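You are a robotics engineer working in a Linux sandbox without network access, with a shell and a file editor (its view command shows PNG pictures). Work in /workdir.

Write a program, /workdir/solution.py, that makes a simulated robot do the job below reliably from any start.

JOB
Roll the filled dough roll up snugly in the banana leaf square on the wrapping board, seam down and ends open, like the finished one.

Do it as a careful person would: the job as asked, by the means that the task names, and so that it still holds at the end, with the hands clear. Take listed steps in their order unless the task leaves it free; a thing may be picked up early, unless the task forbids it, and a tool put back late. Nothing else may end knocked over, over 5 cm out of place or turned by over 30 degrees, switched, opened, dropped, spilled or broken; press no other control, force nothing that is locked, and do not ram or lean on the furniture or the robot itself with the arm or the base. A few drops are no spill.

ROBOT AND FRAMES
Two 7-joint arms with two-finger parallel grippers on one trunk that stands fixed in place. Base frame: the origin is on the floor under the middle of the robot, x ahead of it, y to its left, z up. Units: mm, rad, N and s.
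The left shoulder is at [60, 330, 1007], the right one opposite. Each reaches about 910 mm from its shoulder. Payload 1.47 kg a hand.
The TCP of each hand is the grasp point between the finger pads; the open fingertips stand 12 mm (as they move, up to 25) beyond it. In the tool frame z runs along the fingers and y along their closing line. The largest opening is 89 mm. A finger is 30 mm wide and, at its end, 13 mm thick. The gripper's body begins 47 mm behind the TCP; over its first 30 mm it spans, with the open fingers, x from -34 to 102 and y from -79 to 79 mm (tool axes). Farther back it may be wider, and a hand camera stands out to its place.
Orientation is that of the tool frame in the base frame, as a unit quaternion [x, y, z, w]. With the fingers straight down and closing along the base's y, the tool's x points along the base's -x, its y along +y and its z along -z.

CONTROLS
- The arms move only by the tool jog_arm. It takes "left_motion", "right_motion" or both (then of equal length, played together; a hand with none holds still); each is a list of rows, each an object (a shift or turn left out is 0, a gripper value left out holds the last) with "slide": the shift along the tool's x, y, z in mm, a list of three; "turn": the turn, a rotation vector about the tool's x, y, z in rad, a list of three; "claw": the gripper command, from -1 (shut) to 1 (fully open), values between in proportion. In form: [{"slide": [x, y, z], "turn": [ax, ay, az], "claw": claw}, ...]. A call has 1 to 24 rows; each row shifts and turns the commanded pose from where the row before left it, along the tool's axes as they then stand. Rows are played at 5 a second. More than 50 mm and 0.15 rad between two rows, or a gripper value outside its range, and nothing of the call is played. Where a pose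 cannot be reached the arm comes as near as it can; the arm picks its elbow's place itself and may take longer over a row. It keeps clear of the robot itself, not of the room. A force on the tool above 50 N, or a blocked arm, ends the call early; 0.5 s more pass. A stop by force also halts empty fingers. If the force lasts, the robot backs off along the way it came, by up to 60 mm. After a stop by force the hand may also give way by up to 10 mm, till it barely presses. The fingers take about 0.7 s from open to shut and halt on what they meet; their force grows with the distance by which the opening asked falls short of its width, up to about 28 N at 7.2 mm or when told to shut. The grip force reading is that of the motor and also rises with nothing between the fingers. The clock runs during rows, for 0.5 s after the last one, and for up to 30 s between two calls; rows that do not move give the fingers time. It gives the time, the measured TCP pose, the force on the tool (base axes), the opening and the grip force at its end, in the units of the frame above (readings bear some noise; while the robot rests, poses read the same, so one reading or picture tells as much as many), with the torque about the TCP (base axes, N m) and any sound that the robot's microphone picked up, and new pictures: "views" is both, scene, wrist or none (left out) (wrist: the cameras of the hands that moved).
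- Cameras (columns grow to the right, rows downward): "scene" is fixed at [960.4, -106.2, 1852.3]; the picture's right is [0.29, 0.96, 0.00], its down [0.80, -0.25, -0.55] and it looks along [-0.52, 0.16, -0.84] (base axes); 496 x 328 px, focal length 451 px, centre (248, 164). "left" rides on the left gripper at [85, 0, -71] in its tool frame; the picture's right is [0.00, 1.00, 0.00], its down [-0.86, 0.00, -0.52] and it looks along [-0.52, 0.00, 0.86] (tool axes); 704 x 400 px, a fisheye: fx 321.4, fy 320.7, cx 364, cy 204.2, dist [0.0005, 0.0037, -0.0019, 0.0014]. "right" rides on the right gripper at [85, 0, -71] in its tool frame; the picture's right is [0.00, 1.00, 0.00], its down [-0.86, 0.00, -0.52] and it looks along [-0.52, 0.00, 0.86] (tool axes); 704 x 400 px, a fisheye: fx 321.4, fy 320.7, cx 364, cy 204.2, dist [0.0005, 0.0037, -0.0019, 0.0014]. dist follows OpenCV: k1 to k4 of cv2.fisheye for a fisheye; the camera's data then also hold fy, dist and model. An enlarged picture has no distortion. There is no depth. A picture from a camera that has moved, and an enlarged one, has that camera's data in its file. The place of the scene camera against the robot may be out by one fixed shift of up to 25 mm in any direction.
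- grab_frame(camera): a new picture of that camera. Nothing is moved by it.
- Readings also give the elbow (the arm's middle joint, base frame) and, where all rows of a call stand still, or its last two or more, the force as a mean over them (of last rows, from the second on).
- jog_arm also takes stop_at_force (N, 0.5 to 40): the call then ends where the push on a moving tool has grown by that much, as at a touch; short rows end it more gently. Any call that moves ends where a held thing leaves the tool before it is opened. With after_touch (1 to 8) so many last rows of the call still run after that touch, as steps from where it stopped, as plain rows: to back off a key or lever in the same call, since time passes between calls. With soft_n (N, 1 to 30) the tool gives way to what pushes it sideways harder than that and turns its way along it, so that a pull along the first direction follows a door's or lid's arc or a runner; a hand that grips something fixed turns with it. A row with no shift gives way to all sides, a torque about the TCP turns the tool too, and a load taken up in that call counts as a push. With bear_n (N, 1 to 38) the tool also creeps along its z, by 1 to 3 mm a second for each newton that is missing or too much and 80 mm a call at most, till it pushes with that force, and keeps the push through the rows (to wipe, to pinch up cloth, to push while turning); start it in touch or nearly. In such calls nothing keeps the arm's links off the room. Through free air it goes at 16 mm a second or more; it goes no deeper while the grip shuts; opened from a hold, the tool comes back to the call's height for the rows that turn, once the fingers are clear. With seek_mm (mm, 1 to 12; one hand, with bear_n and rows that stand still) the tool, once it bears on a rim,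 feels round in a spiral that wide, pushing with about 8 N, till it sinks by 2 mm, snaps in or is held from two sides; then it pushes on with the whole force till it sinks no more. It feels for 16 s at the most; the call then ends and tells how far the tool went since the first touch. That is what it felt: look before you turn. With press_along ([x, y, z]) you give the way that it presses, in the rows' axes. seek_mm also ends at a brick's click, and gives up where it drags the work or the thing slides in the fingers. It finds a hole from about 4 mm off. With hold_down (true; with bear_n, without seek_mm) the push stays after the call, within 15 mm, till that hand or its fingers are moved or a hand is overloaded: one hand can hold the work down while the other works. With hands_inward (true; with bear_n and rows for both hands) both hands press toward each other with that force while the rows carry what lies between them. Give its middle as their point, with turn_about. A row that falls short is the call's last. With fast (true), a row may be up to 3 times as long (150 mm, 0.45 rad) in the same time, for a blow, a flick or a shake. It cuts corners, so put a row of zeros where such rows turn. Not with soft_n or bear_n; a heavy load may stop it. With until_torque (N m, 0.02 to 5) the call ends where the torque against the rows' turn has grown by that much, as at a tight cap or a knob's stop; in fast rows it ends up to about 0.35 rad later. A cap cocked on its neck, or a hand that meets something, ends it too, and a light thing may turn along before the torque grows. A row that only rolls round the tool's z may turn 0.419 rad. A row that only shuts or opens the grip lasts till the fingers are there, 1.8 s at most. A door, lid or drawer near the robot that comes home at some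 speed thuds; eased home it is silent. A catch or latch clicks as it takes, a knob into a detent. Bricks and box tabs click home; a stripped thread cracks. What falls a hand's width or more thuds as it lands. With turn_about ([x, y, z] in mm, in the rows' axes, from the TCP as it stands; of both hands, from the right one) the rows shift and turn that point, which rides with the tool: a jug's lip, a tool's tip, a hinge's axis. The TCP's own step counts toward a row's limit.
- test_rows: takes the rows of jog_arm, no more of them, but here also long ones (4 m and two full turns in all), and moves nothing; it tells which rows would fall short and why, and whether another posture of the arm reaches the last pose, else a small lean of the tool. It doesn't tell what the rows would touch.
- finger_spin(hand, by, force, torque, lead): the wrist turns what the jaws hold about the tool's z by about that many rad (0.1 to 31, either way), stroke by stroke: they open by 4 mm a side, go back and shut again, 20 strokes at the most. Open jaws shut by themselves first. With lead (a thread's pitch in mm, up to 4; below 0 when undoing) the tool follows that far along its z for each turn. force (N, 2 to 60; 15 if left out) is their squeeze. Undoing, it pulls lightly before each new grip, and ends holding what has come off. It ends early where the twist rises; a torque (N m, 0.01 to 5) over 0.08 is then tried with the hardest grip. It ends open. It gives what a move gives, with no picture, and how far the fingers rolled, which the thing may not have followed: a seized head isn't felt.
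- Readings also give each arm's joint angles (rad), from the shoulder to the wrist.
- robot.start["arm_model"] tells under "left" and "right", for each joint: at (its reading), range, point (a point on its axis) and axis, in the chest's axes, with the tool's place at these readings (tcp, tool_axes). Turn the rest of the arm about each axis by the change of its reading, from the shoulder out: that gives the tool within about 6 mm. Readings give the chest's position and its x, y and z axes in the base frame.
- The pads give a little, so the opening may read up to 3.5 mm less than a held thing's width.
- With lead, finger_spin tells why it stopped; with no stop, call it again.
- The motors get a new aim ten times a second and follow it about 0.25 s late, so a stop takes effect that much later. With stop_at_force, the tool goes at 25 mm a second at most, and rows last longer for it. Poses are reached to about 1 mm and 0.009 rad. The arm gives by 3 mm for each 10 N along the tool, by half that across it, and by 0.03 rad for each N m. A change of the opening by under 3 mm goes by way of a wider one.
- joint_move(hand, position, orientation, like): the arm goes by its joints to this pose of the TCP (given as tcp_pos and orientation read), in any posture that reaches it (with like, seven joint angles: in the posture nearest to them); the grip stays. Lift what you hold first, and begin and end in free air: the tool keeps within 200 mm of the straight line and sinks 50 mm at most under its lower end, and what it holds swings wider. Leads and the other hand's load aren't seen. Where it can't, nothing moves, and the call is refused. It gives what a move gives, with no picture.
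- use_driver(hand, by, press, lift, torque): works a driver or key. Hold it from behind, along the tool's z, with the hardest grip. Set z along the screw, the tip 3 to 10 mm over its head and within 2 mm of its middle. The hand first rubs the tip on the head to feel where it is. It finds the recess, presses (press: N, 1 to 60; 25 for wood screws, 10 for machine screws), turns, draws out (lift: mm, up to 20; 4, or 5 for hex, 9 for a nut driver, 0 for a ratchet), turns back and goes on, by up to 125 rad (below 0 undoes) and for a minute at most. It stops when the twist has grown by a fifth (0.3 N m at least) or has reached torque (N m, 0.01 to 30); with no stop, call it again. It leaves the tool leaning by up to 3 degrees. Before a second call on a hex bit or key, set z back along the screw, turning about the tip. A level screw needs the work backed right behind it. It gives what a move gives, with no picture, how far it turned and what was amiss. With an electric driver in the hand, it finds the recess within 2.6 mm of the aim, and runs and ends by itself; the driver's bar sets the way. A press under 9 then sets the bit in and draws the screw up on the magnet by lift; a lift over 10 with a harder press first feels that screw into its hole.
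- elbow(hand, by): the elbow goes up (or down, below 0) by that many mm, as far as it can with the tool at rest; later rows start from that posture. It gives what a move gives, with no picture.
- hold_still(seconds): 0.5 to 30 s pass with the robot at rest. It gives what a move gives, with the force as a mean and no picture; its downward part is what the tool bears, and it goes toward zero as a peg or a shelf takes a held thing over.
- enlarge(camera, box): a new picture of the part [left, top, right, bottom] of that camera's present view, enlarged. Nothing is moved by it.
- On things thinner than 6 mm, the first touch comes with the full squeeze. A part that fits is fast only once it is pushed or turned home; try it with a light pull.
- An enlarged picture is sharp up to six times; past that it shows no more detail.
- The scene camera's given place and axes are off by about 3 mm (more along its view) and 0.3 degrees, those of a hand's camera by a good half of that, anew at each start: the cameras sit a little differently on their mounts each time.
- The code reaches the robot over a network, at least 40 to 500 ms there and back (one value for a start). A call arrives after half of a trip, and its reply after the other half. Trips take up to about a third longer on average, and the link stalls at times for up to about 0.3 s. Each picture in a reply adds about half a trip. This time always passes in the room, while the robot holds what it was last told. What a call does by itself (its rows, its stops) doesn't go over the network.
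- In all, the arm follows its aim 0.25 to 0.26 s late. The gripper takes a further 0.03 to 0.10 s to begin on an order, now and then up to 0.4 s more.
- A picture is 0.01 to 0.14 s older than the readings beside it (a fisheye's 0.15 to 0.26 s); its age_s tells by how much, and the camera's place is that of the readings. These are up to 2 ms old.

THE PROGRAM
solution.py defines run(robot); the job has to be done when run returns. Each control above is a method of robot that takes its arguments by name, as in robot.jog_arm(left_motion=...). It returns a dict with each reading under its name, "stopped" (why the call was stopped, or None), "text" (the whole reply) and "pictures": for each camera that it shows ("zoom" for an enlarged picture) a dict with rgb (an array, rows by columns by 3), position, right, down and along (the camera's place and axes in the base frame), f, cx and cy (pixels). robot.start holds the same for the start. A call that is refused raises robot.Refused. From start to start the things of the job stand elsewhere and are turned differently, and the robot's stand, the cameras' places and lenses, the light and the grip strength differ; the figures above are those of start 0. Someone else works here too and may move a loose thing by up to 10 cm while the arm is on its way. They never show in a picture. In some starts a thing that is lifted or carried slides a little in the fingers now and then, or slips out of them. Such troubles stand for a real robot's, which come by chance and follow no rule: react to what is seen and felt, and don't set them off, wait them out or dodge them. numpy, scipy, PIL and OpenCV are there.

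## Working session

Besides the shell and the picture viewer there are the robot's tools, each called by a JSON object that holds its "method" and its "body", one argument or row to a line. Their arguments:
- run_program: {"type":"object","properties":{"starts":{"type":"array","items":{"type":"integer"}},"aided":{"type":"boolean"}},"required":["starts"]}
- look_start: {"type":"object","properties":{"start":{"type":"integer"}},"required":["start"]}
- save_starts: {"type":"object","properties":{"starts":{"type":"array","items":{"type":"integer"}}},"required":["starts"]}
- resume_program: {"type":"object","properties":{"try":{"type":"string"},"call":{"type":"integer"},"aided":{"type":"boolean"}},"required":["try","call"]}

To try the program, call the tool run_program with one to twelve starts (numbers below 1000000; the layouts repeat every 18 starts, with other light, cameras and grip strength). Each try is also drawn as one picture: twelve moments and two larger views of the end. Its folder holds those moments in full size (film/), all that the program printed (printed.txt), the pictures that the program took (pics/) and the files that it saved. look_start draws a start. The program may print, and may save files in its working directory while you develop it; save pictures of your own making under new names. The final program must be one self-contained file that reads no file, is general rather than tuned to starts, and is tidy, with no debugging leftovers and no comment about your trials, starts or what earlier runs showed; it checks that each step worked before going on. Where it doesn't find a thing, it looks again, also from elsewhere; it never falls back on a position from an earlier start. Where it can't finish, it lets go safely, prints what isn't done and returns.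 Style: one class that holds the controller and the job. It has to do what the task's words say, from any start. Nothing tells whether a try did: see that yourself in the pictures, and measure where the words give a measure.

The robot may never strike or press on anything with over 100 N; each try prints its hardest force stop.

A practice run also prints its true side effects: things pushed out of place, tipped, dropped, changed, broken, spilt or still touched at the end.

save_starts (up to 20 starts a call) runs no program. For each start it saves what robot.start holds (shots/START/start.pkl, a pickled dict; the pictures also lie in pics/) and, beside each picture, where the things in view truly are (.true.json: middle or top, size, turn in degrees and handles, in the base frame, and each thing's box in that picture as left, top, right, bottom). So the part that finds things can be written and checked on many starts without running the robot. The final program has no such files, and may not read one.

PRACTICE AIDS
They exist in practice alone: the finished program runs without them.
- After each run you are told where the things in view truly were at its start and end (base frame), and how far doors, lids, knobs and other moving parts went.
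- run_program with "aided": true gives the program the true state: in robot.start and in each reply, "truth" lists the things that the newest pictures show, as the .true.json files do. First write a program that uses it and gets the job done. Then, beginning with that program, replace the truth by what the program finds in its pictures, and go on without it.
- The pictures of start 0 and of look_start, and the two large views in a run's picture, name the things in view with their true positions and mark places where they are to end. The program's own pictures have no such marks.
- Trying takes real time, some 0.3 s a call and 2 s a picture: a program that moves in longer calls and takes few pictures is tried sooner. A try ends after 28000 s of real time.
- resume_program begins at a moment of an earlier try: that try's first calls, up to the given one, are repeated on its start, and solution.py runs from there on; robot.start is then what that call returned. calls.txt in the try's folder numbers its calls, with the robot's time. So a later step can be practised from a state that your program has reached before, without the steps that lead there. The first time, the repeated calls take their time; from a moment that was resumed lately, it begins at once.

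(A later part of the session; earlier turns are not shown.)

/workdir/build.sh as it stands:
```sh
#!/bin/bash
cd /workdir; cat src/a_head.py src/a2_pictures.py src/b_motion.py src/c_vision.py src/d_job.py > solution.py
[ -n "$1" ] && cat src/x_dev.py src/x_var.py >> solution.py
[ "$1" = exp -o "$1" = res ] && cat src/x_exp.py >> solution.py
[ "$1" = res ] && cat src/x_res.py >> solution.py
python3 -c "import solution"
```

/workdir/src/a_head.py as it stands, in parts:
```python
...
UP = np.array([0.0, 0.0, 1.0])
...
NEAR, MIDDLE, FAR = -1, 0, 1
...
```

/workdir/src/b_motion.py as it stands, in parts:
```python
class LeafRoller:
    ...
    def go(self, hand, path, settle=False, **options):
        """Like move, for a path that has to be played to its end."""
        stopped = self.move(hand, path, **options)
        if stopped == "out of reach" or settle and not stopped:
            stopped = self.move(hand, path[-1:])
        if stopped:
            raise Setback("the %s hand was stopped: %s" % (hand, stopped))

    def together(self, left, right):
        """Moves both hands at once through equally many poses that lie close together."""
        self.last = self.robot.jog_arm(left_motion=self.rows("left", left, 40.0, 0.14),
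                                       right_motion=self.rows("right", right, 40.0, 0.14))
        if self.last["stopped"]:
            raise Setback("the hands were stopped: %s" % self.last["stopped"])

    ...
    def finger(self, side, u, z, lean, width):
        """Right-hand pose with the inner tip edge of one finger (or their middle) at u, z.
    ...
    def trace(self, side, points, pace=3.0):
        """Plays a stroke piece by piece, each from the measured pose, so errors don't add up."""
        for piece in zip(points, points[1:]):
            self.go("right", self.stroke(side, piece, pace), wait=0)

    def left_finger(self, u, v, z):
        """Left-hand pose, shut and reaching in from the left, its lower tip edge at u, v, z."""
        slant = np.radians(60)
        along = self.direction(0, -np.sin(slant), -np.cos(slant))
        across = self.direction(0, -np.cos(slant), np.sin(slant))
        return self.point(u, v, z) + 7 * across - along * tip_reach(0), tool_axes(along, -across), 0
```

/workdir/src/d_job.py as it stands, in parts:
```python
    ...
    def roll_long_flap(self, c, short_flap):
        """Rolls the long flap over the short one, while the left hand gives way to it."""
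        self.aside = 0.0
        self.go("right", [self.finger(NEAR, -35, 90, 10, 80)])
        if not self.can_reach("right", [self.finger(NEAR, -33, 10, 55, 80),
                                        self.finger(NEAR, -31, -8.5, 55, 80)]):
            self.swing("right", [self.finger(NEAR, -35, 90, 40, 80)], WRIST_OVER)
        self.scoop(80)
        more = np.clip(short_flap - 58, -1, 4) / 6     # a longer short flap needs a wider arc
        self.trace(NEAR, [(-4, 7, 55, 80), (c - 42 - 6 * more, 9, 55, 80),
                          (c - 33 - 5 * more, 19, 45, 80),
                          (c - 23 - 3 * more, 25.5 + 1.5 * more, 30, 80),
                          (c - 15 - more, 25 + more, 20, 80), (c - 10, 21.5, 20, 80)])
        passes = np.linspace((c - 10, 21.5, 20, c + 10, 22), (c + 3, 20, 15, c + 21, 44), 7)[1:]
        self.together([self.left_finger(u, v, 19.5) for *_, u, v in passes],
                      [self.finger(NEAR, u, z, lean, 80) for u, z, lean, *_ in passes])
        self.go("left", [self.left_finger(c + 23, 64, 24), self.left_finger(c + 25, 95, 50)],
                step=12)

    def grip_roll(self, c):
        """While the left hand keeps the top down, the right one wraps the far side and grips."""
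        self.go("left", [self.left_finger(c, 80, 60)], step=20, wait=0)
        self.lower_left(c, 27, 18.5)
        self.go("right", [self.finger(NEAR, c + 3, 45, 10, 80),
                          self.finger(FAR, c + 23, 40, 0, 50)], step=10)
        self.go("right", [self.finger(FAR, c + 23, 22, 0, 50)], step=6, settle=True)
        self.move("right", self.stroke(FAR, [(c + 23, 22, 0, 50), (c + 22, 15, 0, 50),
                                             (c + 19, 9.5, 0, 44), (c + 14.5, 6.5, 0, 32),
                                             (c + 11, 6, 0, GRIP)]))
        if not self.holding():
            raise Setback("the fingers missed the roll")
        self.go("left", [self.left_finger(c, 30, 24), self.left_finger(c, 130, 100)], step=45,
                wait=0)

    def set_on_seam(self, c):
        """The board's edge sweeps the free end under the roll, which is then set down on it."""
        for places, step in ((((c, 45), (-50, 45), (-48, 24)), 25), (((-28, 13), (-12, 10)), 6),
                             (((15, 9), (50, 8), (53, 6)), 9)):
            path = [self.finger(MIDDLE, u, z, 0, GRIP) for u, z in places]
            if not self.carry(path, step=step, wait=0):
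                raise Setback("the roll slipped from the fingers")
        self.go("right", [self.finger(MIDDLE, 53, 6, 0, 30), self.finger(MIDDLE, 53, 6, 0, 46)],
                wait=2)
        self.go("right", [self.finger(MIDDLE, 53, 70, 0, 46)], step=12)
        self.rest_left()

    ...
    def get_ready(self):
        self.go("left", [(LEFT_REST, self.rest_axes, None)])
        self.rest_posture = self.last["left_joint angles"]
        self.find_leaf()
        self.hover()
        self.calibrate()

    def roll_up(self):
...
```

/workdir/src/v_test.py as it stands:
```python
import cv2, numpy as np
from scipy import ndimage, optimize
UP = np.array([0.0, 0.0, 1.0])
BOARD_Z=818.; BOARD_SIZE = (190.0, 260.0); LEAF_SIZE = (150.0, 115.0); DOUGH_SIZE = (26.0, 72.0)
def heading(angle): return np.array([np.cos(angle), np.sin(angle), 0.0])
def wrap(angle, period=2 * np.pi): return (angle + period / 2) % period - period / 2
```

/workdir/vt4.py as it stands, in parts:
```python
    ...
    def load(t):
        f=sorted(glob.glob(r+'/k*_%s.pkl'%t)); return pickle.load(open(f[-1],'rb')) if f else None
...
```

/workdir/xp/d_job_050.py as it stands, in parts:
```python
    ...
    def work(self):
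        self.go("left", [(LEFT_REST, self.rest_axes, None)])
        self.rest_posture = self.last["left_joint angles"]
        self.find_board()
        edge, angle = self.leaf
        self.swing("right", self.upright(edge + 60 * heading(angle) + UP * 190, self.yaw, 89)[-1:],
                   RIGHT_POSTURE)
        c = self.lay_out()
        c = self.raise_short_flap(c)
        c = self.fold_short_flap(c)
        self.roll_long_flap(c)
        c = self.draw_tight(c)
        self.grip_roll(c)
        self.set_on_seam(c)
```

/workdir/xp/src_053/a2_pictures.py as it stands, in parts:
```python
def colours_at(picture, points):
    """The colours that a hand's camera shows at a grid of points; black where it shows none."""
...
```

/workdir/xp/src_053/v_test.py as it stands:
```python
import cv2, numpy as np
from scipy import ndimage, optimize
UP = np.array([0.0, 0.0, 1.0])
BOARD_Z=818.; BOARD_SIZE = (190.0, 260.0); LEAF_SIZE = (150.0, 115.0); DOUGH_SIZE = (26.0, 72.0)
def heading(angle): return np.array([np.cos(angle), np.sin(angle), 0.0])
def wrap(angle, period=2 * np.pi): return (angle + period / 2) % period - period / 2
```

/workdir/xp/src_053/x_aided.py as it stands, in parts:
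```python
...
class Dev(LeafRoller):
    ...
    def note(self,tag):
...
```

```bash
cd /workdir; python3 - <<'E'
import pickle,glob,numpy as np,cv2
from PIL import Image,ImageDraw
N=Image.new('RGB',(1600,1040))
for y,r in enumerate(['055_start0','056_start2']):
  for k,h in enumerate('LR'):
    for x,n in enumerate((0,3,4,5,6)):
        d=pickle.load(open(glob.glob('runs/'+r+'/k*_%s%d.pkl'%(h,n))[0],'rb')); im=d['pic']['rgb']
        if h=='R': im=im[90:350,200:520]
        else:
            p=d['pic']; q=d['tcp'][0]-UP*20 if 0 else d['tcp'][0]-np.array([0,0,20.]); v=q-p['position']; a,b,c=(v@p[k_] for k_ in('right','down','along')); o=np.hypot(a,b); t=np.arctan2(o,c); px,py=p['cx']+p['f']*t*a/o,p['cy']+p['f']*t*b/o
            im=np.rot90(np.array(Image.fromarray(im).crop((int(px-60),int(py-80),int(px+100),int(py+80))).resize((260,320),Image.BICUBIC)),-1)
        im=np.clip(255*(im/255*1.2)**.8,0,255).astype('u1'); i=Image.fromarray(im); ImageDraw.Draw(i).text((3,3),r+h+str(n),fill=(255,0,255)); N.paste(i,(x*320,(y*2+k)*260))
N.save('m.png')
E
```

```text
(no output)
```

View /workdir/m.png

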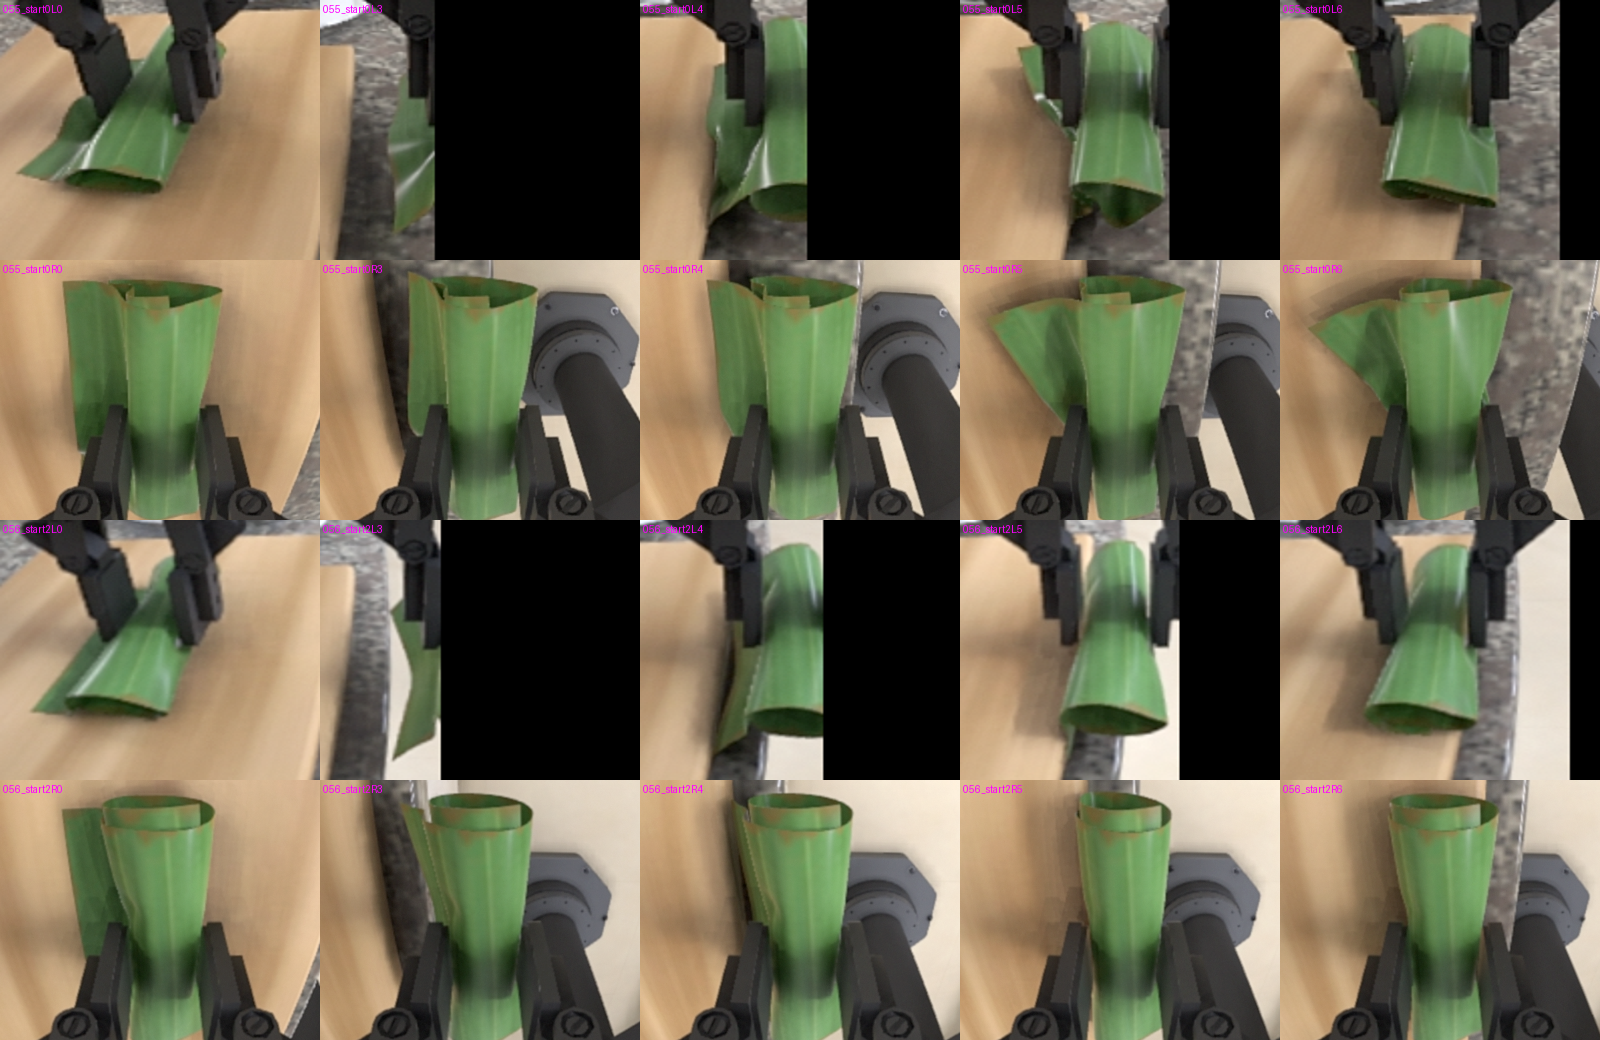

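```bash
cd /workdir; python3 - <<'E'
s=open('src/d_job.py').read()
s=s.replace('''        for places, step in ((((c, 45), (-50, 45), (-48, 24)), 25), (((-28, 13), (-12, 10)), 6),
                             (((15, 9), (50, 8), (53, 6)), 9)):
''','''        for places, step in ((((c, 45), (-50, 45), (-48, 8)), 25), (((-29, 8), (-14, 12)), 6),
                             (((15, 9), (50, 8), (53, 6)), 9)):
''')
a=s.index('        passes = np.linspace'); b=s.index('    def grip_roll')
s=s[:a]+'        self.draw_tight(c)\n\n    def draw_tight(self, c):\n'+s[a:]
open('src/d_job.py','w').write(s)
E
cat > src/x_exp.py <<'E'
class Dev(Dev):
    def pair(self,a,b,n):
        P=np.linspace(a,b,n+1)[1:]
        self.together([self.left_finger(*p[3:]) for p in P],[self.finger(NEAR,*p[:3],80) for p in P])
    def draw_tight(self,c):
        L=self.left_finger
        if V==2:
            self.go('left',[L(c+10,50,19.5)],step=5)
            self.trace(NEAR,[(c-10,21.5,20,80),(c-3,22.5,17,80),(c+2,21.5,15,80),(c+3,20,15,80)])
            self.note('mid',quiet=True)
            self.go('left',[L(c+10,68,24),L(c+25,95,50)],step=8); return
        self.pair((c-10,21.5,20,c+10,19,19.5),(c-2,19.3,15,c+10,40,19.5),6)
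        self.note('mid',quiet=True)
        if V==1:
            self.go('left',[L(c+14,40,22),L(c+31,30,22),L(c+30,26,9)],step=4)
            self.trace(NEAR,[(c-2,19.3,15,80),(c,21,15,80),(c+5,20.5,15,80),(c+5,19.7,15,80)])
            self.go('left',[L(c+31,66,24),L(c+25,95,50)],step=8); return
        self.go('left',[L(c+10,68,24),L(c+25,95,50)],step=8)
        if V==3: self.trace(NEAR,[(c-2,19.3,15,80),(c,21,15,80),(c+3,20,15,80)])
    def work(self):
        try: self.get_ready(); self.roll_up(); print('DONE')
        except Setback as e: print('SETBACK',e)
    def survey(self): return LeafRoller.survey(self)
E
cat > src/x_var.py <<'E'
VARIANTS={s:dict(V=v) for s,v in {0:2,7:2,3:2, 2:3,14:3,6:3, 4:7,9:7,8:7, 13:1,15:1,10:1}.items()}
E
./build.sh exp
```

```text
(no output)
```

{"method": "run_program", "body": {
  "starts": [0,7,3,2,14,6,4,9,8,13,15,10],
  "aided": true
}}

```text
start 0: the program ran to its end; ended at 193 s after 107 calls; force stops 0; side effects: leaf square is still touched; picture: runs/057_start0/film.png
truly, at the start (base frame, mm): banana leaf square middle [597.0, 21.0, 818.0]; filled dough roll middle [439.0, 258.0, 813.0], turned -118.0 degrees; blue saucer middle [428.0, 241.0, 808.0], turned 124.0 degrees; starch tub lid middle [658.0, 233.0, 897.0], turned 135.0 degrees; starch tub middle [658.0, 233.0, 850.0], turned 135.0 degrees; steel mixing bowl middle [580.0, 438.0, 845.0], turned 135.0 degrees; wrapping board middle [599.0, 23.0, 809.0], turned -45.0 degrees; bean tub lid middle [753.0, 350.0, 897.0], turned 135.0 degrees
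truly, at the end (base frame, mm): banana leaf square middle [512.0, -60.0, 814.0]; wrapping board middle [599.0, 23.0, 809.0], turned -45.0 degrees; blue saucer middle [428.0, 241.0, 808.0], turned 124.0 degrees; starch tub lid middle [658.0, 233.0, 897.0], turned 135.0 degrees; starch tub middle [658.0, 233.0, 850.0], turned 135.0 degrees; finished leaf roll middle [746.0, -166.0, 815.0], turned -53.0 degrees; white saucer middle [746.0, -166.0, 808.0], turned 135.0 degrees; steel mixing bowl middle [580.0, 438.0, 845.0], turned 135.0 degrees; bean tub lid middle [753.0, 350.0, 897.0], turned 135.0 degrees; bean tub middle [753.0, 350.0, 850.0], turned 135.0 degrees
variant {'V': 2}
cal [ 0.  -0.3 -0. ]
   hold? False 21.5 0.1 None t 50.7
The dough is not in the hand; looking for it again.
kept c 71.7 A 58.6 (-22 -57 -3) (87 -59 10) (-21 58 -2) (88 56 10) top 29 D [72.2 -1.5  9. ] y1 t9
let    t166 (63 -59 13) (134 -53 10) (55 56 9) (126 62 14) top 20 D [75.  -1.5  9. ] y4 t5
   hold? False 22.4 0.0 stopped in row 2 (right hand): the held thing left the tool; t 193.4
SETBACK the roll slipped from the fingers

start 7: the program ran to its end; ended at 271 s after 160 calls; force stops 0; side effects: none; picture: runs/057_start7/film.png
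truly, at the start (base frame, mm): banana leaf square middle [615.0, -92.0, 818.0]; filled dough roll middle [498.0, 108.0, 813.0], turned 114.0 degrees; blue saucer middle [455.0, 86.0, 808.0], turned 137.0 degrees; starch tub lid middle [693.0, 127.0, 897.0], turned 135.0 degrees; steel mixing bowl middle [615.0, 332.0, 845.0], turned 135.0 degrees; wrapping board middle [617.0, -90.0, 809.0], turned -42.0 degrees; starch tub middle [693.0, 127.0, 850.0], turned 135.0 degrees; bean tub lid middle [788.0, 244.0, 897.0], turned 135.0 degrees; bean tub middle [788.0, 244.0, 850.0], turned 135.0 degrees
truly, at the end (base frame, mm): banana leaf square middle [593.0, -126.0, 829.0]; filled dough roll middle [591.0, -125.0, 827.0], turned -43.0 degrees; blue saucer middle [455.0, 86.0, 808.0], turned 137.0 degrees; wrapping board middle [617.0, -90.0, 809.0], turned -42.0 degrees; finished leaf roll middle [781.0, -272.0, 815.0], turned -53.0 degrees; starch tub lid middle [693.0, 127.0, 897.0], turned 135.0 degrees; white saucer middle [781.0, -272.0, 808.0], turned 135.0 degrees; starch tub middle [693.0, 127.0, 850.0], turned 135.0 degrees; steel mixing bowl middle [615.0, 332.0, 845.0], turned 135.0 degrees; bean tub lid middle [788.0, 244.0, 897.0], turned 135.0 degrees; bean tub middle [788.0, 244.0, 850.0], turned 135.0 degrees
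variant {'V': 2}
cal [-0.5 -0.2  0. ]
nudged
   hold? False 21.9 0.1 stopped in row 11 (right hand): the held thing left the tool t 54.0
The dough is not in the hand; looking for it again.
   hold? False 22.6 0.1 None t 68.9
The dough is not in the hand; looking for it again.
kept c 73.3 A 59.0 (-18 -63 -1) (86 -61 7) (-19 52 -1) (88 54 9) top 32 D [73.6 -2.   9. ] y1 t8
let    t194 (58 -61 12) (121 -59 9) (53 53 9) (115 55 2) top 22 D [73.6 -2.   9. ] y2 t6
roll t230 c 52.0 w 33 (35 -62 12) (70 -62 10) (31 52 8) (67 54 11) top 27 D [53. -3.  9.] y-1 t12
roll t271 c 51.5 w 34 (33 -62 11) (70 -62 9) (30 51 8) (67 54 11) top 25 D [51.6 -2.9  9. ] y-1 t12
DONE

start 3: the program ran to its end; ended at 267 s after 144 calls; force stops 0; side effects: none; picture: runs/057_start3/film.png
truly, at the start (base frame, mm): banana leaf square middle [662.0, -61.0, 818.0]; filled dough roll middle [514.0, 119.0, 813.0], turned 112.0 degrees; blue saucer middle [489.0, 130.0, 808.0], turned 115.0 degrees; wrapping board middle [664.0, -59.0, 809.0], turned -44.0 degrees; starch tub lid middle [728.0, 163.0, 897.0], turned 135.0 degrees
truly, at the end (base frame, mm): banana leaf square middle [635.0, -88.0, 828.0]; filled dough roll middle [636.0, -89.0, 827.0], turned -43.0 degrees; wrapping board middle [664.0, -59.0, 809.0], turned -44.0 degrees; blue saucer middle [490.0, 130.0, 808.0], turned 115.0 degrees; finished leaf roll middle [817.0, -237.0, 815.0], turned -53.0 degrees; starch tub lid middle [728.0, 163.0, 897.0], turned 135.0 degrees; starch tub middle [728.0, 163.0, 850.0], turned 135.0 degrees; white saucer middle [817.0, -237.0, 808.0], turned 135.0 degrees; steel mixing bowl middle [651.0, 368.0, 845.0], turned 135.0 degrees; bean tub lid middle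 [824.0, 279.0, 897.0], turned 135.0 degrees; bean tub middle [824.0, 279.0, 850.0], turned 135.0 degrees
variant {'V': 2}
cal [ 0.3 -1.  -0. ]
kept c 69.1 A 59.6 (-23 -59 -3) (82 -61 11) (-21 57 -2) (84 54 4) top 30 D [69.3 -2.3  9. ] y1 t6
let    t184 (56 -61 8) (121 -50 1) (46 55 12) (104 64 3) top 20 D [69.3 -2.3  9. ] y3 t6
roll t224 c 52.0 w 33 (39 -60 14) (70 -60 12) (32 55 10) (69 60 5) top 24 D [54.5 -1.3  9. ] y1 t6
roll t266 c 52.5 w 33 (39 -60 13) (71 -60 11) (32 55 10) (69 60 5) top 23 D [55.2 -2.1  9. ] y1 t5
DONE

start 2: the program ran to its end; ended at 298 s after 141 calls; force stops 0; side effects: none; picture: runs/057_start2/film.png
truly, at the start (base frame, mm): banana leaf square middle [638.0, -140.0, 818.0]; filled dough roll middle [450.0, 54.0, 813.0], turned -1.0 degrees; blue saucer middle [448.0, 83.0, 808.0], turned 145.0 degrees; wrapping board middle [640.0, -138.0, 809.0], turned -45.0 degrees; starch tub lid middle [728.0, 92.0, 897.0], turned 135.0 degrees; steel mixing bowl middle [651.0, 297.0, 845.0], turned 135.0 degrees
truly, at the end (base frame, mm): banana leaf square middle [610.0, -166.0, 828.0]; filled dough roll middle [612.0, -169.0, 827.0], turned -45.0 degrees; wrapping board middle [640.0, -138.0, 809.0], turned -45.0 degrees; blue saucer middle [448.0, 83.0, 808.0], turned 145.0 degrees; finished leaf roll middle [817.0, -308.0, 815.0], turned -53.0 degrees; white saucer middle [817.0, -308.0, 808.0], turned 135.0 degrees; starch tub lid middle [728.0, 92.0, 897.0], turned 135.0 degrees; starch tub middle [728.0, 92.0, 850.0], turned 135.0 degrees; steel mixing bowl middle [651.0, 297.0, 845.0], turned 135.0 degrees; bean tub lid middle [824.0, 209.0, 897.0], turned 135.0 degrees; bean tub middle [824.0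, 209.0, 850.0], turned 135.0 degrees
variant {'V': 3}
cal [-2.3 -0.2  0. ]
   hold? False 22.0 0.1 stopped in row 10 (right hand): the held thing left the tool t 54.5
The dough is not in the hand; looking for it again.
   hold? True 25.1 8.8 stopped in row 8 (right hand): the held thing left the tool; t 141.0
kept c 73.4 A 54.9 (-27 -50 -3) (87 -60 9) (-18 65 -1) (88 55 9) top 30 D [73.  -3.1  9. ] y1 t1
let    t207 (59 -57 11) (132 -49 0) (58 58 10) (120 66 1) top 22 D [73.7 -3.8  9. ] y1 t0
roll t252 c 51.0 w 34 (34 -56 14) (70 -60 14) (32 58 7) (71 61 11) top 27 D [53.9 -2.4  9. ] y0 t4
roll t296 c 52.0 w 34 (34 -56 13) (70 -60 13) (32 58 8) (70 62 11) top 25 D [53.9 -2.4  9. ] y0 t4
DONE

start 14: the program ran to its end; ended at 309 s after 152 calls; force stops 0; side effects: none; picture: runs/057_start14/film.png
truly, at the start (base frame, mm): banana leaf square middle [666.0, -33.0, 818.0]; filled dough roll middle [390.0, 218.0, 808.0], turned -123.0 degrees; blue saucer middle [441.0, 132.0, 808.0], turned 121.0 degrees; steel mixing bowl middle [651.0, 368.0, 845.0], turned 135.0 degrees; starch tub lid middle [728.0, 163.0, 897.0], turned 135.0 degrees; starch tub middle [728.0, 163.0, 850.0], turned 135.0 degrees
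truly, at the end (base frame, mm): banana leaf square middle [629.0, -56.0, 828.0]; filled dough roll middle [629.0, -57.0, 827.0], turned 128.0 degrees; wrapping board middle [668.0, -32.0, 809.0], turned -52.0 degrees; blue saucer middle [443.0, 140.0, 808.0], turned 129.0 degrees; starch tub lid middle [728.0, 163.0, 897.0], turned 135.0 degrees; starch tub middle [728.0, 163.0, 850.0], turned 135.0 degrees; finished leaf roll middle [817.0, -237.0, 815.0], turned -53.0 degrees; white saucer middle [817.0, -237.0, 808.0], turned 135.0 degrees; steel mixing bowl middle [651.0, 368.0, 845.0], turned 135.0 degrees; bean tub lid middle [824.0, 279.0, 897.0], turned 135.0 degrees; bean tub middle [824.0, 279.0, 850.0], turned 135.0 degrees
variant {'V': 3}
cal [-1.1  0.7  0. ]
kept c 71.1 A 62.0 (-20 -55 -2) (85 -58 11) (-17 60 -1) (87 57 6) top 29 D [72.1 -0.2  9. ] y1 t2
let    t221 (55 -56 12) (119 -51 4) (52 59 11) (111 64 7) top 19 D [72.1 -0.2  9. ] y1 t2
roll t263 c 50.0 w 34 (35 -56 13) (67 -57 8) (30 57 6) (68 61 8) top 22 D [51.3  0.9  9. ] y0 t9
roll t307 c 50.0 w 34 (35 -56 13) (67 -57 8) (30 57 6) (68 61 8) top 22 D [51.3  0.9  9. ] y0 t9
DONE

start 6: the program ran to its end; ended at 200 s after 119 calls; force stops 0; side effects: none; picture: runs/057_start6/film.png
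truly, at the start (base frame, mm): banana leaf square middle [628.0, -74.0, 818.0]; filled dough roll middle [356.0, 176.0, 808.0], turned -162.0 degrees; blue saucer middle [435.0, 74.0, 808.0], turned 135.0 degrees; wrapping board middle [630.0, -72.0, 809.0], turned -47.0 degrees; starch tub lid middle [693.0, 127.0, 897.0], turned 135.0 degrees; steel mixing bowl middle [615.0, 332.0, 845.0], turned 135.0 degrees; starch tub middle [693.0, 127.0, 850.0], turned 135.0 degrees; finished leaf roll middle [781.0, -272.0, 815.0], turned -53.0 degrees; white saucer middle [781.0, -272.0, 808.0], turned 135.0 degrees
truly, at the end (base frame, mm): banana leaf square middle [582.0, -122.0, 822.0]; filled dough roll middle [599.0, -103.0, 827.0], turned 134.0 degrees; blue saucer middle [435.0, 74.0, 808.0], turned 135.0 degrees; wrapping board middle [630.0, -72.0, 809.0], turned -47.0 degrees; starch tub lid middle [693.0, 127.0, 897.0], turned 135.0 degrees; starch tub middle [693.0, 127.0, 850.0], turned 135.0 degrees; finished leaf roll middle [781.0, -272.0, 815.0], turned -53.0 degrees; white saucer middle [781.0, -272.0, 808.0], turned 135.0 degrees; steel mixing bowl middle [615.0, 332.0, 845.0], turned 135.0 degrees; bean tub lid middle [788.0, 244.0, 897.0], turned 135.0 degrees; bean tub middle [788.0, 244.0, 850.0], turned 135.0 degrees
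variant {'V': 3}
cal [-1.2  0.5 -0. ]
kept c 72.5 A 61.2 (-22 -52 -1) (80 -59 10) (-14 62 0) (85 56 11) top 37 D [69.3 -0.4  9. ] y-2 t11
let    t161 (64 -59 7) (140 -47 17) (48 54 11) (116 66 20) top 21 D [74.2  0.5  9. ] y11 t3
roll t198 c 26.5 w 77 (-23 -63 -18) (68 -59 7) (-29 52 -18) (67 55 10) top 22 D [52.3 -1.   9. ] y1 t3
SETBACK the roll has come open

start 4: the program ran to its end; ended at 235 s after 124 calls; force stops 0; side effects: none; picture: runs/057_start4/film.png
truly, at the start (base frame, mm): banana leaf square middle [636.0, -62.0, 818.0]; filled dough roll middle [520.0, 202.0, 808.0], turned 119.0 degrees; blue saucer middle [449.0, 140.0, 808.0], turned 139.0 degrees; wrapping board middle [638.0, -59.0, 809.0], turned -44.0 degrees; starch tub lid middle [728.0, 163.0, 897.0], turned 135.0 degrees; steel mixing bowl middle [651.0, 368.0, 845.0], turned 135.0 degrees
truly, at the end (base frame, mm): banana leaf square middle [607.0, -89.0, 828.0]; filled dough roll middle [609.0, -90.0, 827.0], turned -42.0 degrees; wrapping board middle [638.0, -59.0, 809.0], turned -44.0 degrees; blue saucer middle [444.0, 151.0, 808.0], turned 127.0 degrees; finished leaf roll middle [817.0, -237.0, 815.0], turned -53.0 degrees; white saucer middle [817.0, -237.0, 808.0], turned 135.0 degrees; starch tub lid middle [728.0, 163.0, 897.0], turned 135.0 degrees; starch tub middle [728.0, 163.0, 850.0], turned 135.0 degrees; steel mixing bowl middle [651.0, 368.0, 845.0], turned 135.0 degrees; bean tub lid middle [824.0, 279.0, 897.0], turned 135.0 degrees; bean tub middle [824.0, 279.0, 850.0], turned 135.0 degrees
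variant {'V': 7}
cal [1.  1.5 0. ]
kept c 73.1 A 61.7 (-21 -49 -1) (87 -60 9) (-11 64 0) (89 55 3) top 32 D [74.1 -1.3  9. ] y0 t1
let    t154 (68 -64 22) (124 -46 7) (52 58 6) (108 68 8) top 23 D [74.1 -1.3  9. ] y1 t1
roll t193 c 51.5 w 34 (36 -57 6) (67 -60 17) (30 59 10) (69 65 8) top 25 D [53.6 -0.3  9. ] y2 t6
roll t234 c 51.5 w 33 (35 -56 6) (69 -59 10) (30 59 11) (69 65 8) top 23 D [54.3  0.4  9. ] y2 t4
DONE

start 9: the program ran to its end; ended at 257 s after 133 calls; force stops 0; side effects: none; picture: runs/057_start9/film.png
truly, at the start (base frame, mm): banana leaf square middle [615.0, -148.0, 818.0]; filled dough roll middle [461.0, 132.0, 813.0], turned 16.0 degrees; blue saucer middle [468.0, 86.0, 808.0], turned 129.0 degrees; starch tub lid middle [693.0, 57.0, 897.0], turned 135.0 degrees; steel mixing bowl middle [615.0, 262.0, 845.0], turned 135.0 degrees; wrapping board middle [617.0, -146.0, 809.0], turned -47.0 degrees; starch tub middle [693.0, 57.0, 850.0], turned 135.0 degrees; bean tub lid middle [788.0, 173.0, 897.0], turned 135.0 degrees; bean tub middle [788.0, 173.0, 850.0], turned 135.0 degrees; soup spoon middle [760.0, 350.0, 809.0], turned 139.0 degrees
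truly, at the end (base frame, mm): banana leaf square middle [586.0, -173.0, 828.0]; filled dough roll middle [584.0, -175.0, 827.0], turned -49.0 degrees; wrapping board middle [617.0, -146.0, 809.0], turned -47.0 degrees; blue saucer middle [468.0, 86.0, 808.0], turned 129.0 degrees; starch tub lid middle [693.0, 57.0, 897.0], turned 135.0 degrees; starch tub middle [693.0, 57.0, 850.0], turned 135.0 degrees; finished leaf roll middle [781.0, -343.0, 815.0], turned -53.0 degrees; white saucer middle [781.0, -343.0, 808.0], turned 135.0 degrees; steel mixing bowl middle [615.0, 262.0, 845.0], turned 135.0 degrees; bean tub lid middle [788.0, 173.0, 897.0], turned 135.0 degrees; bean tub middle [788.0, 173.0, 850.0], turned 135.0 degrees
variant {'V': 7}
cal [-0.5  0.3  0. ]
nudged
kept c 74.8 A 55.3 (-26 -50 -3) (87 -60 10) (-17 64 -1) (91 55 7) top 32 D [74.8 -1.9  9. ] y0 t1
let    t175 (59 -57 10) (130 -54 15) (59 58 5) (125 59 0) top 30 D [75.5 -1.2  9. ] y1 t0
roll t214 c 52.0 w 33 (31 -57 15) (68 -62 10) (35 56 10) (73 57 9) top 29 D [52.9 -2.   9. ] y-2 t8
roll t256 c 52.5 w 36 (31 -57 14) (68 -62 9) (35 58 10) (72 58 9) top 27 D [52.1 -1.3  9. ] y-2 t7
DONE

start 8: the program ran to its end; ended at 196 s after 101 calls; force stops 0; side effects: leaf square is still touched; picture: runs/057_start8/film.png
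truly, at the start (base frame, mm): banana leaf square middle [445.0, -141.0, 818.0]; filled dough roll middle [481.0, 163.0, 813.0], turned -176.0 degrees; wrapping board middle [448.0, -142.0, 809.0], turned -94.0 degrees; blue saucer middle [494.0, 120.0, 808.0], turned 111.0 degrees; finished leaf roll middle [410.0, -395.0, 815.0], turned -98.0 degrees; white saucer middle [410.0, -395.0, 808.0], turned 90.0 degrees; starch tub lid middle [630.0, -50.0, 897.0], turned 90.0 degrees; starch tub middle [630.0, -50.0, 850.0], turned 90.0 degrees
truly, at the end (base frame, mm): banana leaf square middle [396.0, -138.0, 823.0]; filled dough roll middle [424.0, -140.0, 827.0], turned 87.0 degrees; wrapping board middle [448.0, -142.0, 809.0], turned -94.0 degrees; starch tub middle [630.0, -50.0, 850.0], turned 90.0 degrees; starch tub lid middle [630.0, -50.0, 897.0], turned 90.0 degrees; blue saucer middle [494.0, 120.0, 808.0], turned 111.0 degrees; finished leaf roll middle [410.0, -395.0, 815.0], turned -98.0 degrees; white saucer middle [410.0, -395.0, 808.0], turned 90.0 degrees; bean tub middle [780.0, -35.0, 850.0], turned 90.0 degrees; bean tub lid middle [780.0, -35.0, 897.0], turned 90.0 degrees; steel mixing bowl middle [720.0, 150.0, 845.0], turned 90.0 degrees
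variant {'V': 7}
cal [-0.8  0.7  0. ]
nudged
kept c 73.2 A 59.2 (-19 -57 -1) (87 -59 12) (-17 57 -1) (89 56 10) top 28 D [72.9 -1.1  9. ] y1 t5
SETBACK the right arm found no way

start 13: the program ran to its end; ended at 274 s after 137 calls; force stops 0; side effects: none; picture: runs/057_start13/film.png
truly, at the start (base frame, mm): banana leaf square middle [607.0, -158.0, 818.0]; filled dough roll middle [445.0, 24.0, 813.0], turned 174.0 degrees; blue saucer middle [440.0, 69.0, 808.0], turned 112.0 degrees; starch tub lid middle [693.0, 57.0, 897.0], turned 135.0 degrees; steel mixing bowl middle [615.0, 262.0, 845.0], turned 135.0 degrees; starch tub middle [693.0, 57.0, 850.0], turned 135.0 degrees; wrapping board middle [609.0, -156.0, 809.0], turned -51.0 degrees
truly, at the end (base frame, mm): banana leaf square middle [578.0, -186.0, 827.0]; filled dough roll middle [578.0, -186.0, 827.0], turned 129.0 degrees; wrapping board middle [609.0, -156.0, 809.0], turned -51.0 degrees; blue saucer middle [440.0, 69.0, 808.0], turned 112.0 degrees; starch tub lid middle [693.0, 57.0, 897.0], turned 135.0 degrees; starch tub middle [693.0, 57.0, 850.0], turned 135.0 degrees; finished leaf roll middle [781.0, -343.0, 815.0], turned -53.0 degrees; white saucer middle [781.0, -343.0, 808.0], turned 135.0 degrees; steel mixing bowl middle [615.0, 262.0, 845.0], turned 135.0 degrees; bean tub lid middle [788.0, 173.0, 897.0], turned 135.0 degrees; bean tub middle [788.0, 173.0, 850.0], turned 135.0 degrees
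variant {'V': 1}
cal [-0.5 -0.   0. ]
nudged
kept c 72.8 A 57.2 (-21 -60 -2) (87 -60 11) (-20 55 -2) (85 56 11) top 30 D [72.3 -1.8  9. ] y2 t9
let    t188 (70 -62 12) (137 -54 7) (54 52 10) (123 60 0) top 24 D [78.1 -2.6  9. ] y8 t6
roll t229 c 50.5 w 33 (34 -61 4) (70 -62 11) (29 53 10) (67 55 12) top 24 D [53.2 -3.1  9. ] y1 t10
roll t273 c 51.0 w 34 (34 -61 4) (69 -61 12) (29 53 9) (68 56 12) top 23 D [53.2 -3.1  9. ] y0 t9
DONE

start 15: the program ran to its end; ended at 239 s after 129 calls; force stops 0; side effects: none; picture: runs/057_start15/film.png
truly, at the start (base frame, mm): banana leaf square middle [614.0, -174.0, 818.0]; filled dough roll middle [342.0, 28.0, 808.0], turned 63.0 degrees; starch tub lid middle [693.0, 57.0, 897.0], turned 135.0 degrees; blue saucer middle [435.0, 4.0, 808.0], turned 135.0 degrees; starch tub middle [693.0, 57.0, 850.0], turned 135.0 degrees; steel mixing bowl middle [615.0, 262.0, 845.0], turned 135.0 degrees; wrapping board middle [616.0, -172.0, 809.0], turned -42.0 degrees; bean tub lid middle [788.0, 173.0, 897.0], turned 135.0 degrees
truly, at the end (base frame, mm): banana leaf square middle [595.0, -209.0, 828.0]; filled dough roll middle [593.0, -208.0, 827.0], turned -43.0 degrees; blue saucer middle [426.0, -5.0, 808.0], turned 127.0 degrees; wrapping board middle [616.0, -172.0, 809.0], turned -42.0 degrees; finished leaf roll middle [781.0, -343.0, 815.0], turned -53.0 degrees; white saucer middle [781.0, -343.0, 808.0], turned 135.0 degrees; starch tub lid middle [693.0, 57.0, 897.0], turned 135.0 degrees; starch tub middle [693.0, 57.0, 850.0], turned 135.0 degrees; steel mixing bowl middle [615.0, 262.0, 845.0], turned 135.0 degrees; bean tub lid middle [788.0, 173.0, 897.0], turned 135.0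 degrees; bean tub middle [788.0, 173.0, 850.0], turned 135.0 degrees
variant {'V': 1}
cal [0.5 1.1 0. ]
kept c 72.1 A 58.4 (-21 -62 -1) (84 -63 12) (-19 54 -1) (87 52 10) top 31 D [72.2 -1.8  9. ] y0 t8
let    t159 (58 -62 13) (121 -55 3) (49 52 4) (109 59 4) top 20 D [72.2 -1.8  9. ] y2 t8
roll t196 c 52.5 w 32 (41 -68 19) (69 -65 8) (32 50 5) (68 55 6) top 25 D [53.7 -3.7  9. ] y-1 t9
roll t238 c 52.0 w 32 (41 -68 17) (69 -65 14) (32 50 5) (68 55 6) top 23 D [53.7 -3.7  9. ] y-1 t9
DONE

start 10: the program ran to its end; ended at 194 s after 121 calls; force stops 0; side effects: none; picture: runs/057_start10/film.png
truly, at the start (base frame, mm): banana leaf square middle [435.0, -150.0, 818.0]; filled dough roll middle [384.0, 150.0, 813.0], turned 57.0 degrees; wrapping board middle [438.0, -150.0, 809.0], turned -106.0 degrees; blue saucer middle [406.0, 137.0, 808.0], turned 89.0 degrees; finished leaf roll middle [410.0, -395.0, 815.0], turned -98.0 degrees; starch tub lid middle [630.0, -50.0, 897.0], turned 90.0 degrees; white saucer middle [410.0, -395.0, 808.0], turned 90.0 degrees; starch tub middle [630.0, -50.0, 850.0], turned 90.0 degrees
truly, at the end (base frame, mm): banana leaf square middle [371.0, -137.0, 825.0]; filled dough roll middle [395.0, -139.0, 827.0], turned -103.0 degrees; wrapping board middle [438.0, -150.0, 809.0], turned -106.0 degrees; blue saucer middle [406.0, 137.0, 808.0], turned 89.0 degrees; starch tub lid middle [630.0, -50.0, 897.0], turned 90.0 degrees; starch tub middle [630.0, -50.0, 850.0], turned 90.0 degrees; finished leaf roll middle [410.0, -395.0, 815.0], turned -98.0 degrees; white saucer middle [410.0, -395.0, 808.0], turned 90.0 degrees; bean tub lid middle [780.0, -35.0, 897.0], turned 90.0 degrees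; bean tub middle [780.0, -35.0, 850.0], turned 90.0 degrees
variant {'V': 1}
cal [-0.2  0.6  0. ]
kept c 72.2 A 58.7 (-20 -61 -2) (85 -61 6) (-20 54 -1) (86 54 10) top 34 D [72.5 -1.   9. ] y1 t9
let    t157 (57 -62 3) (130 -60 8) (55 53 6) (124 54 17) top 20 D [75.6 -1.1  9. ] y2 t5
roll t194 c 27.0 w 73 (-11 -70 -18) (69 -60 9) (-8 46 15) (65 54 12) top 20 D [51.9 -1.8  9. ] y3 t0
SETBACK the roll has come open
```

```bash
cd /workdir; cat > pv.py <<'E'
import pickle,glob,numpy as np,cv2,sys
from PIL import Image,ImageDraw
exec(open('src/v_test.py').read()+open('src/a2_pictures.py').read())
rs=sum([sorted(glob.glob('runs/'+p)) for p in sys.argv[1].split(',')],[]); tags=sys.argv[2].split(','); W,H=260,160
per=1600//(W*len(tags)); N=Image.new('RGB',(W*len(tags)*per,H*-(-len(rs)//per)))
for n,r in enumerate(rs):
  for k,t in enumerate(tags):
    f=sorted(glob.glob(r+'/[ks]*_%s*.p[kn][lg]'%t)); f=[x for x in f if ('png' in x)==(t=='roll')]
    if not f: continue
    if t=='roll': i=Image.open(f[-1]).convert('RGB'); i=i.crop((int(i.width*.15),int(i.height*.35),int(i.width*.85),int(i.height*.85))); i=i.resize((W,H))
    else:
        d=pickle.load(open(f[0],'rb')); e=heading(d['yaw']); g=heading(d['yaw']+np.pi/2); c=d['c'] or 73
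        if t.startswith('left'): P=d['origin']+57*g+(c+np.linspace(55,-30,W))[None,:,None]*e+np.linspace(40,-12,H)[:,None,None]*UP; im=colours_at(d['pic'],P)
        elif t=='see_roll': im=d['pic']['rgb'][60:300,170:560]*1.
        elif t=='overh': im=d['pic']['rgb'][90:300,200:540]*1.
        else: im=d['pic']['rgb'][60:290,220:594]*1.
        im=np.clip(255*(im/255*1.25)**.75,0,255).astype('u1'); i=Image.fromarray(im).resize((W,H),Image.LANCZOS)
    ImageDraw.Draw(i).text((3,3),r[5:]+' '+t,fill=(255,0,255)); N.paste(i,((n%per*len(tags)+k)*W,n//per*H))
N.save('m.png')
E
python3 pv.py 057_start0,057_start7,057_start3,057_start2,057_start14,057_start6,057_start4,057_start9,057_start13,057_start15,057_start10 overh,mid,let,left,roll
```

```text
(no output)
```

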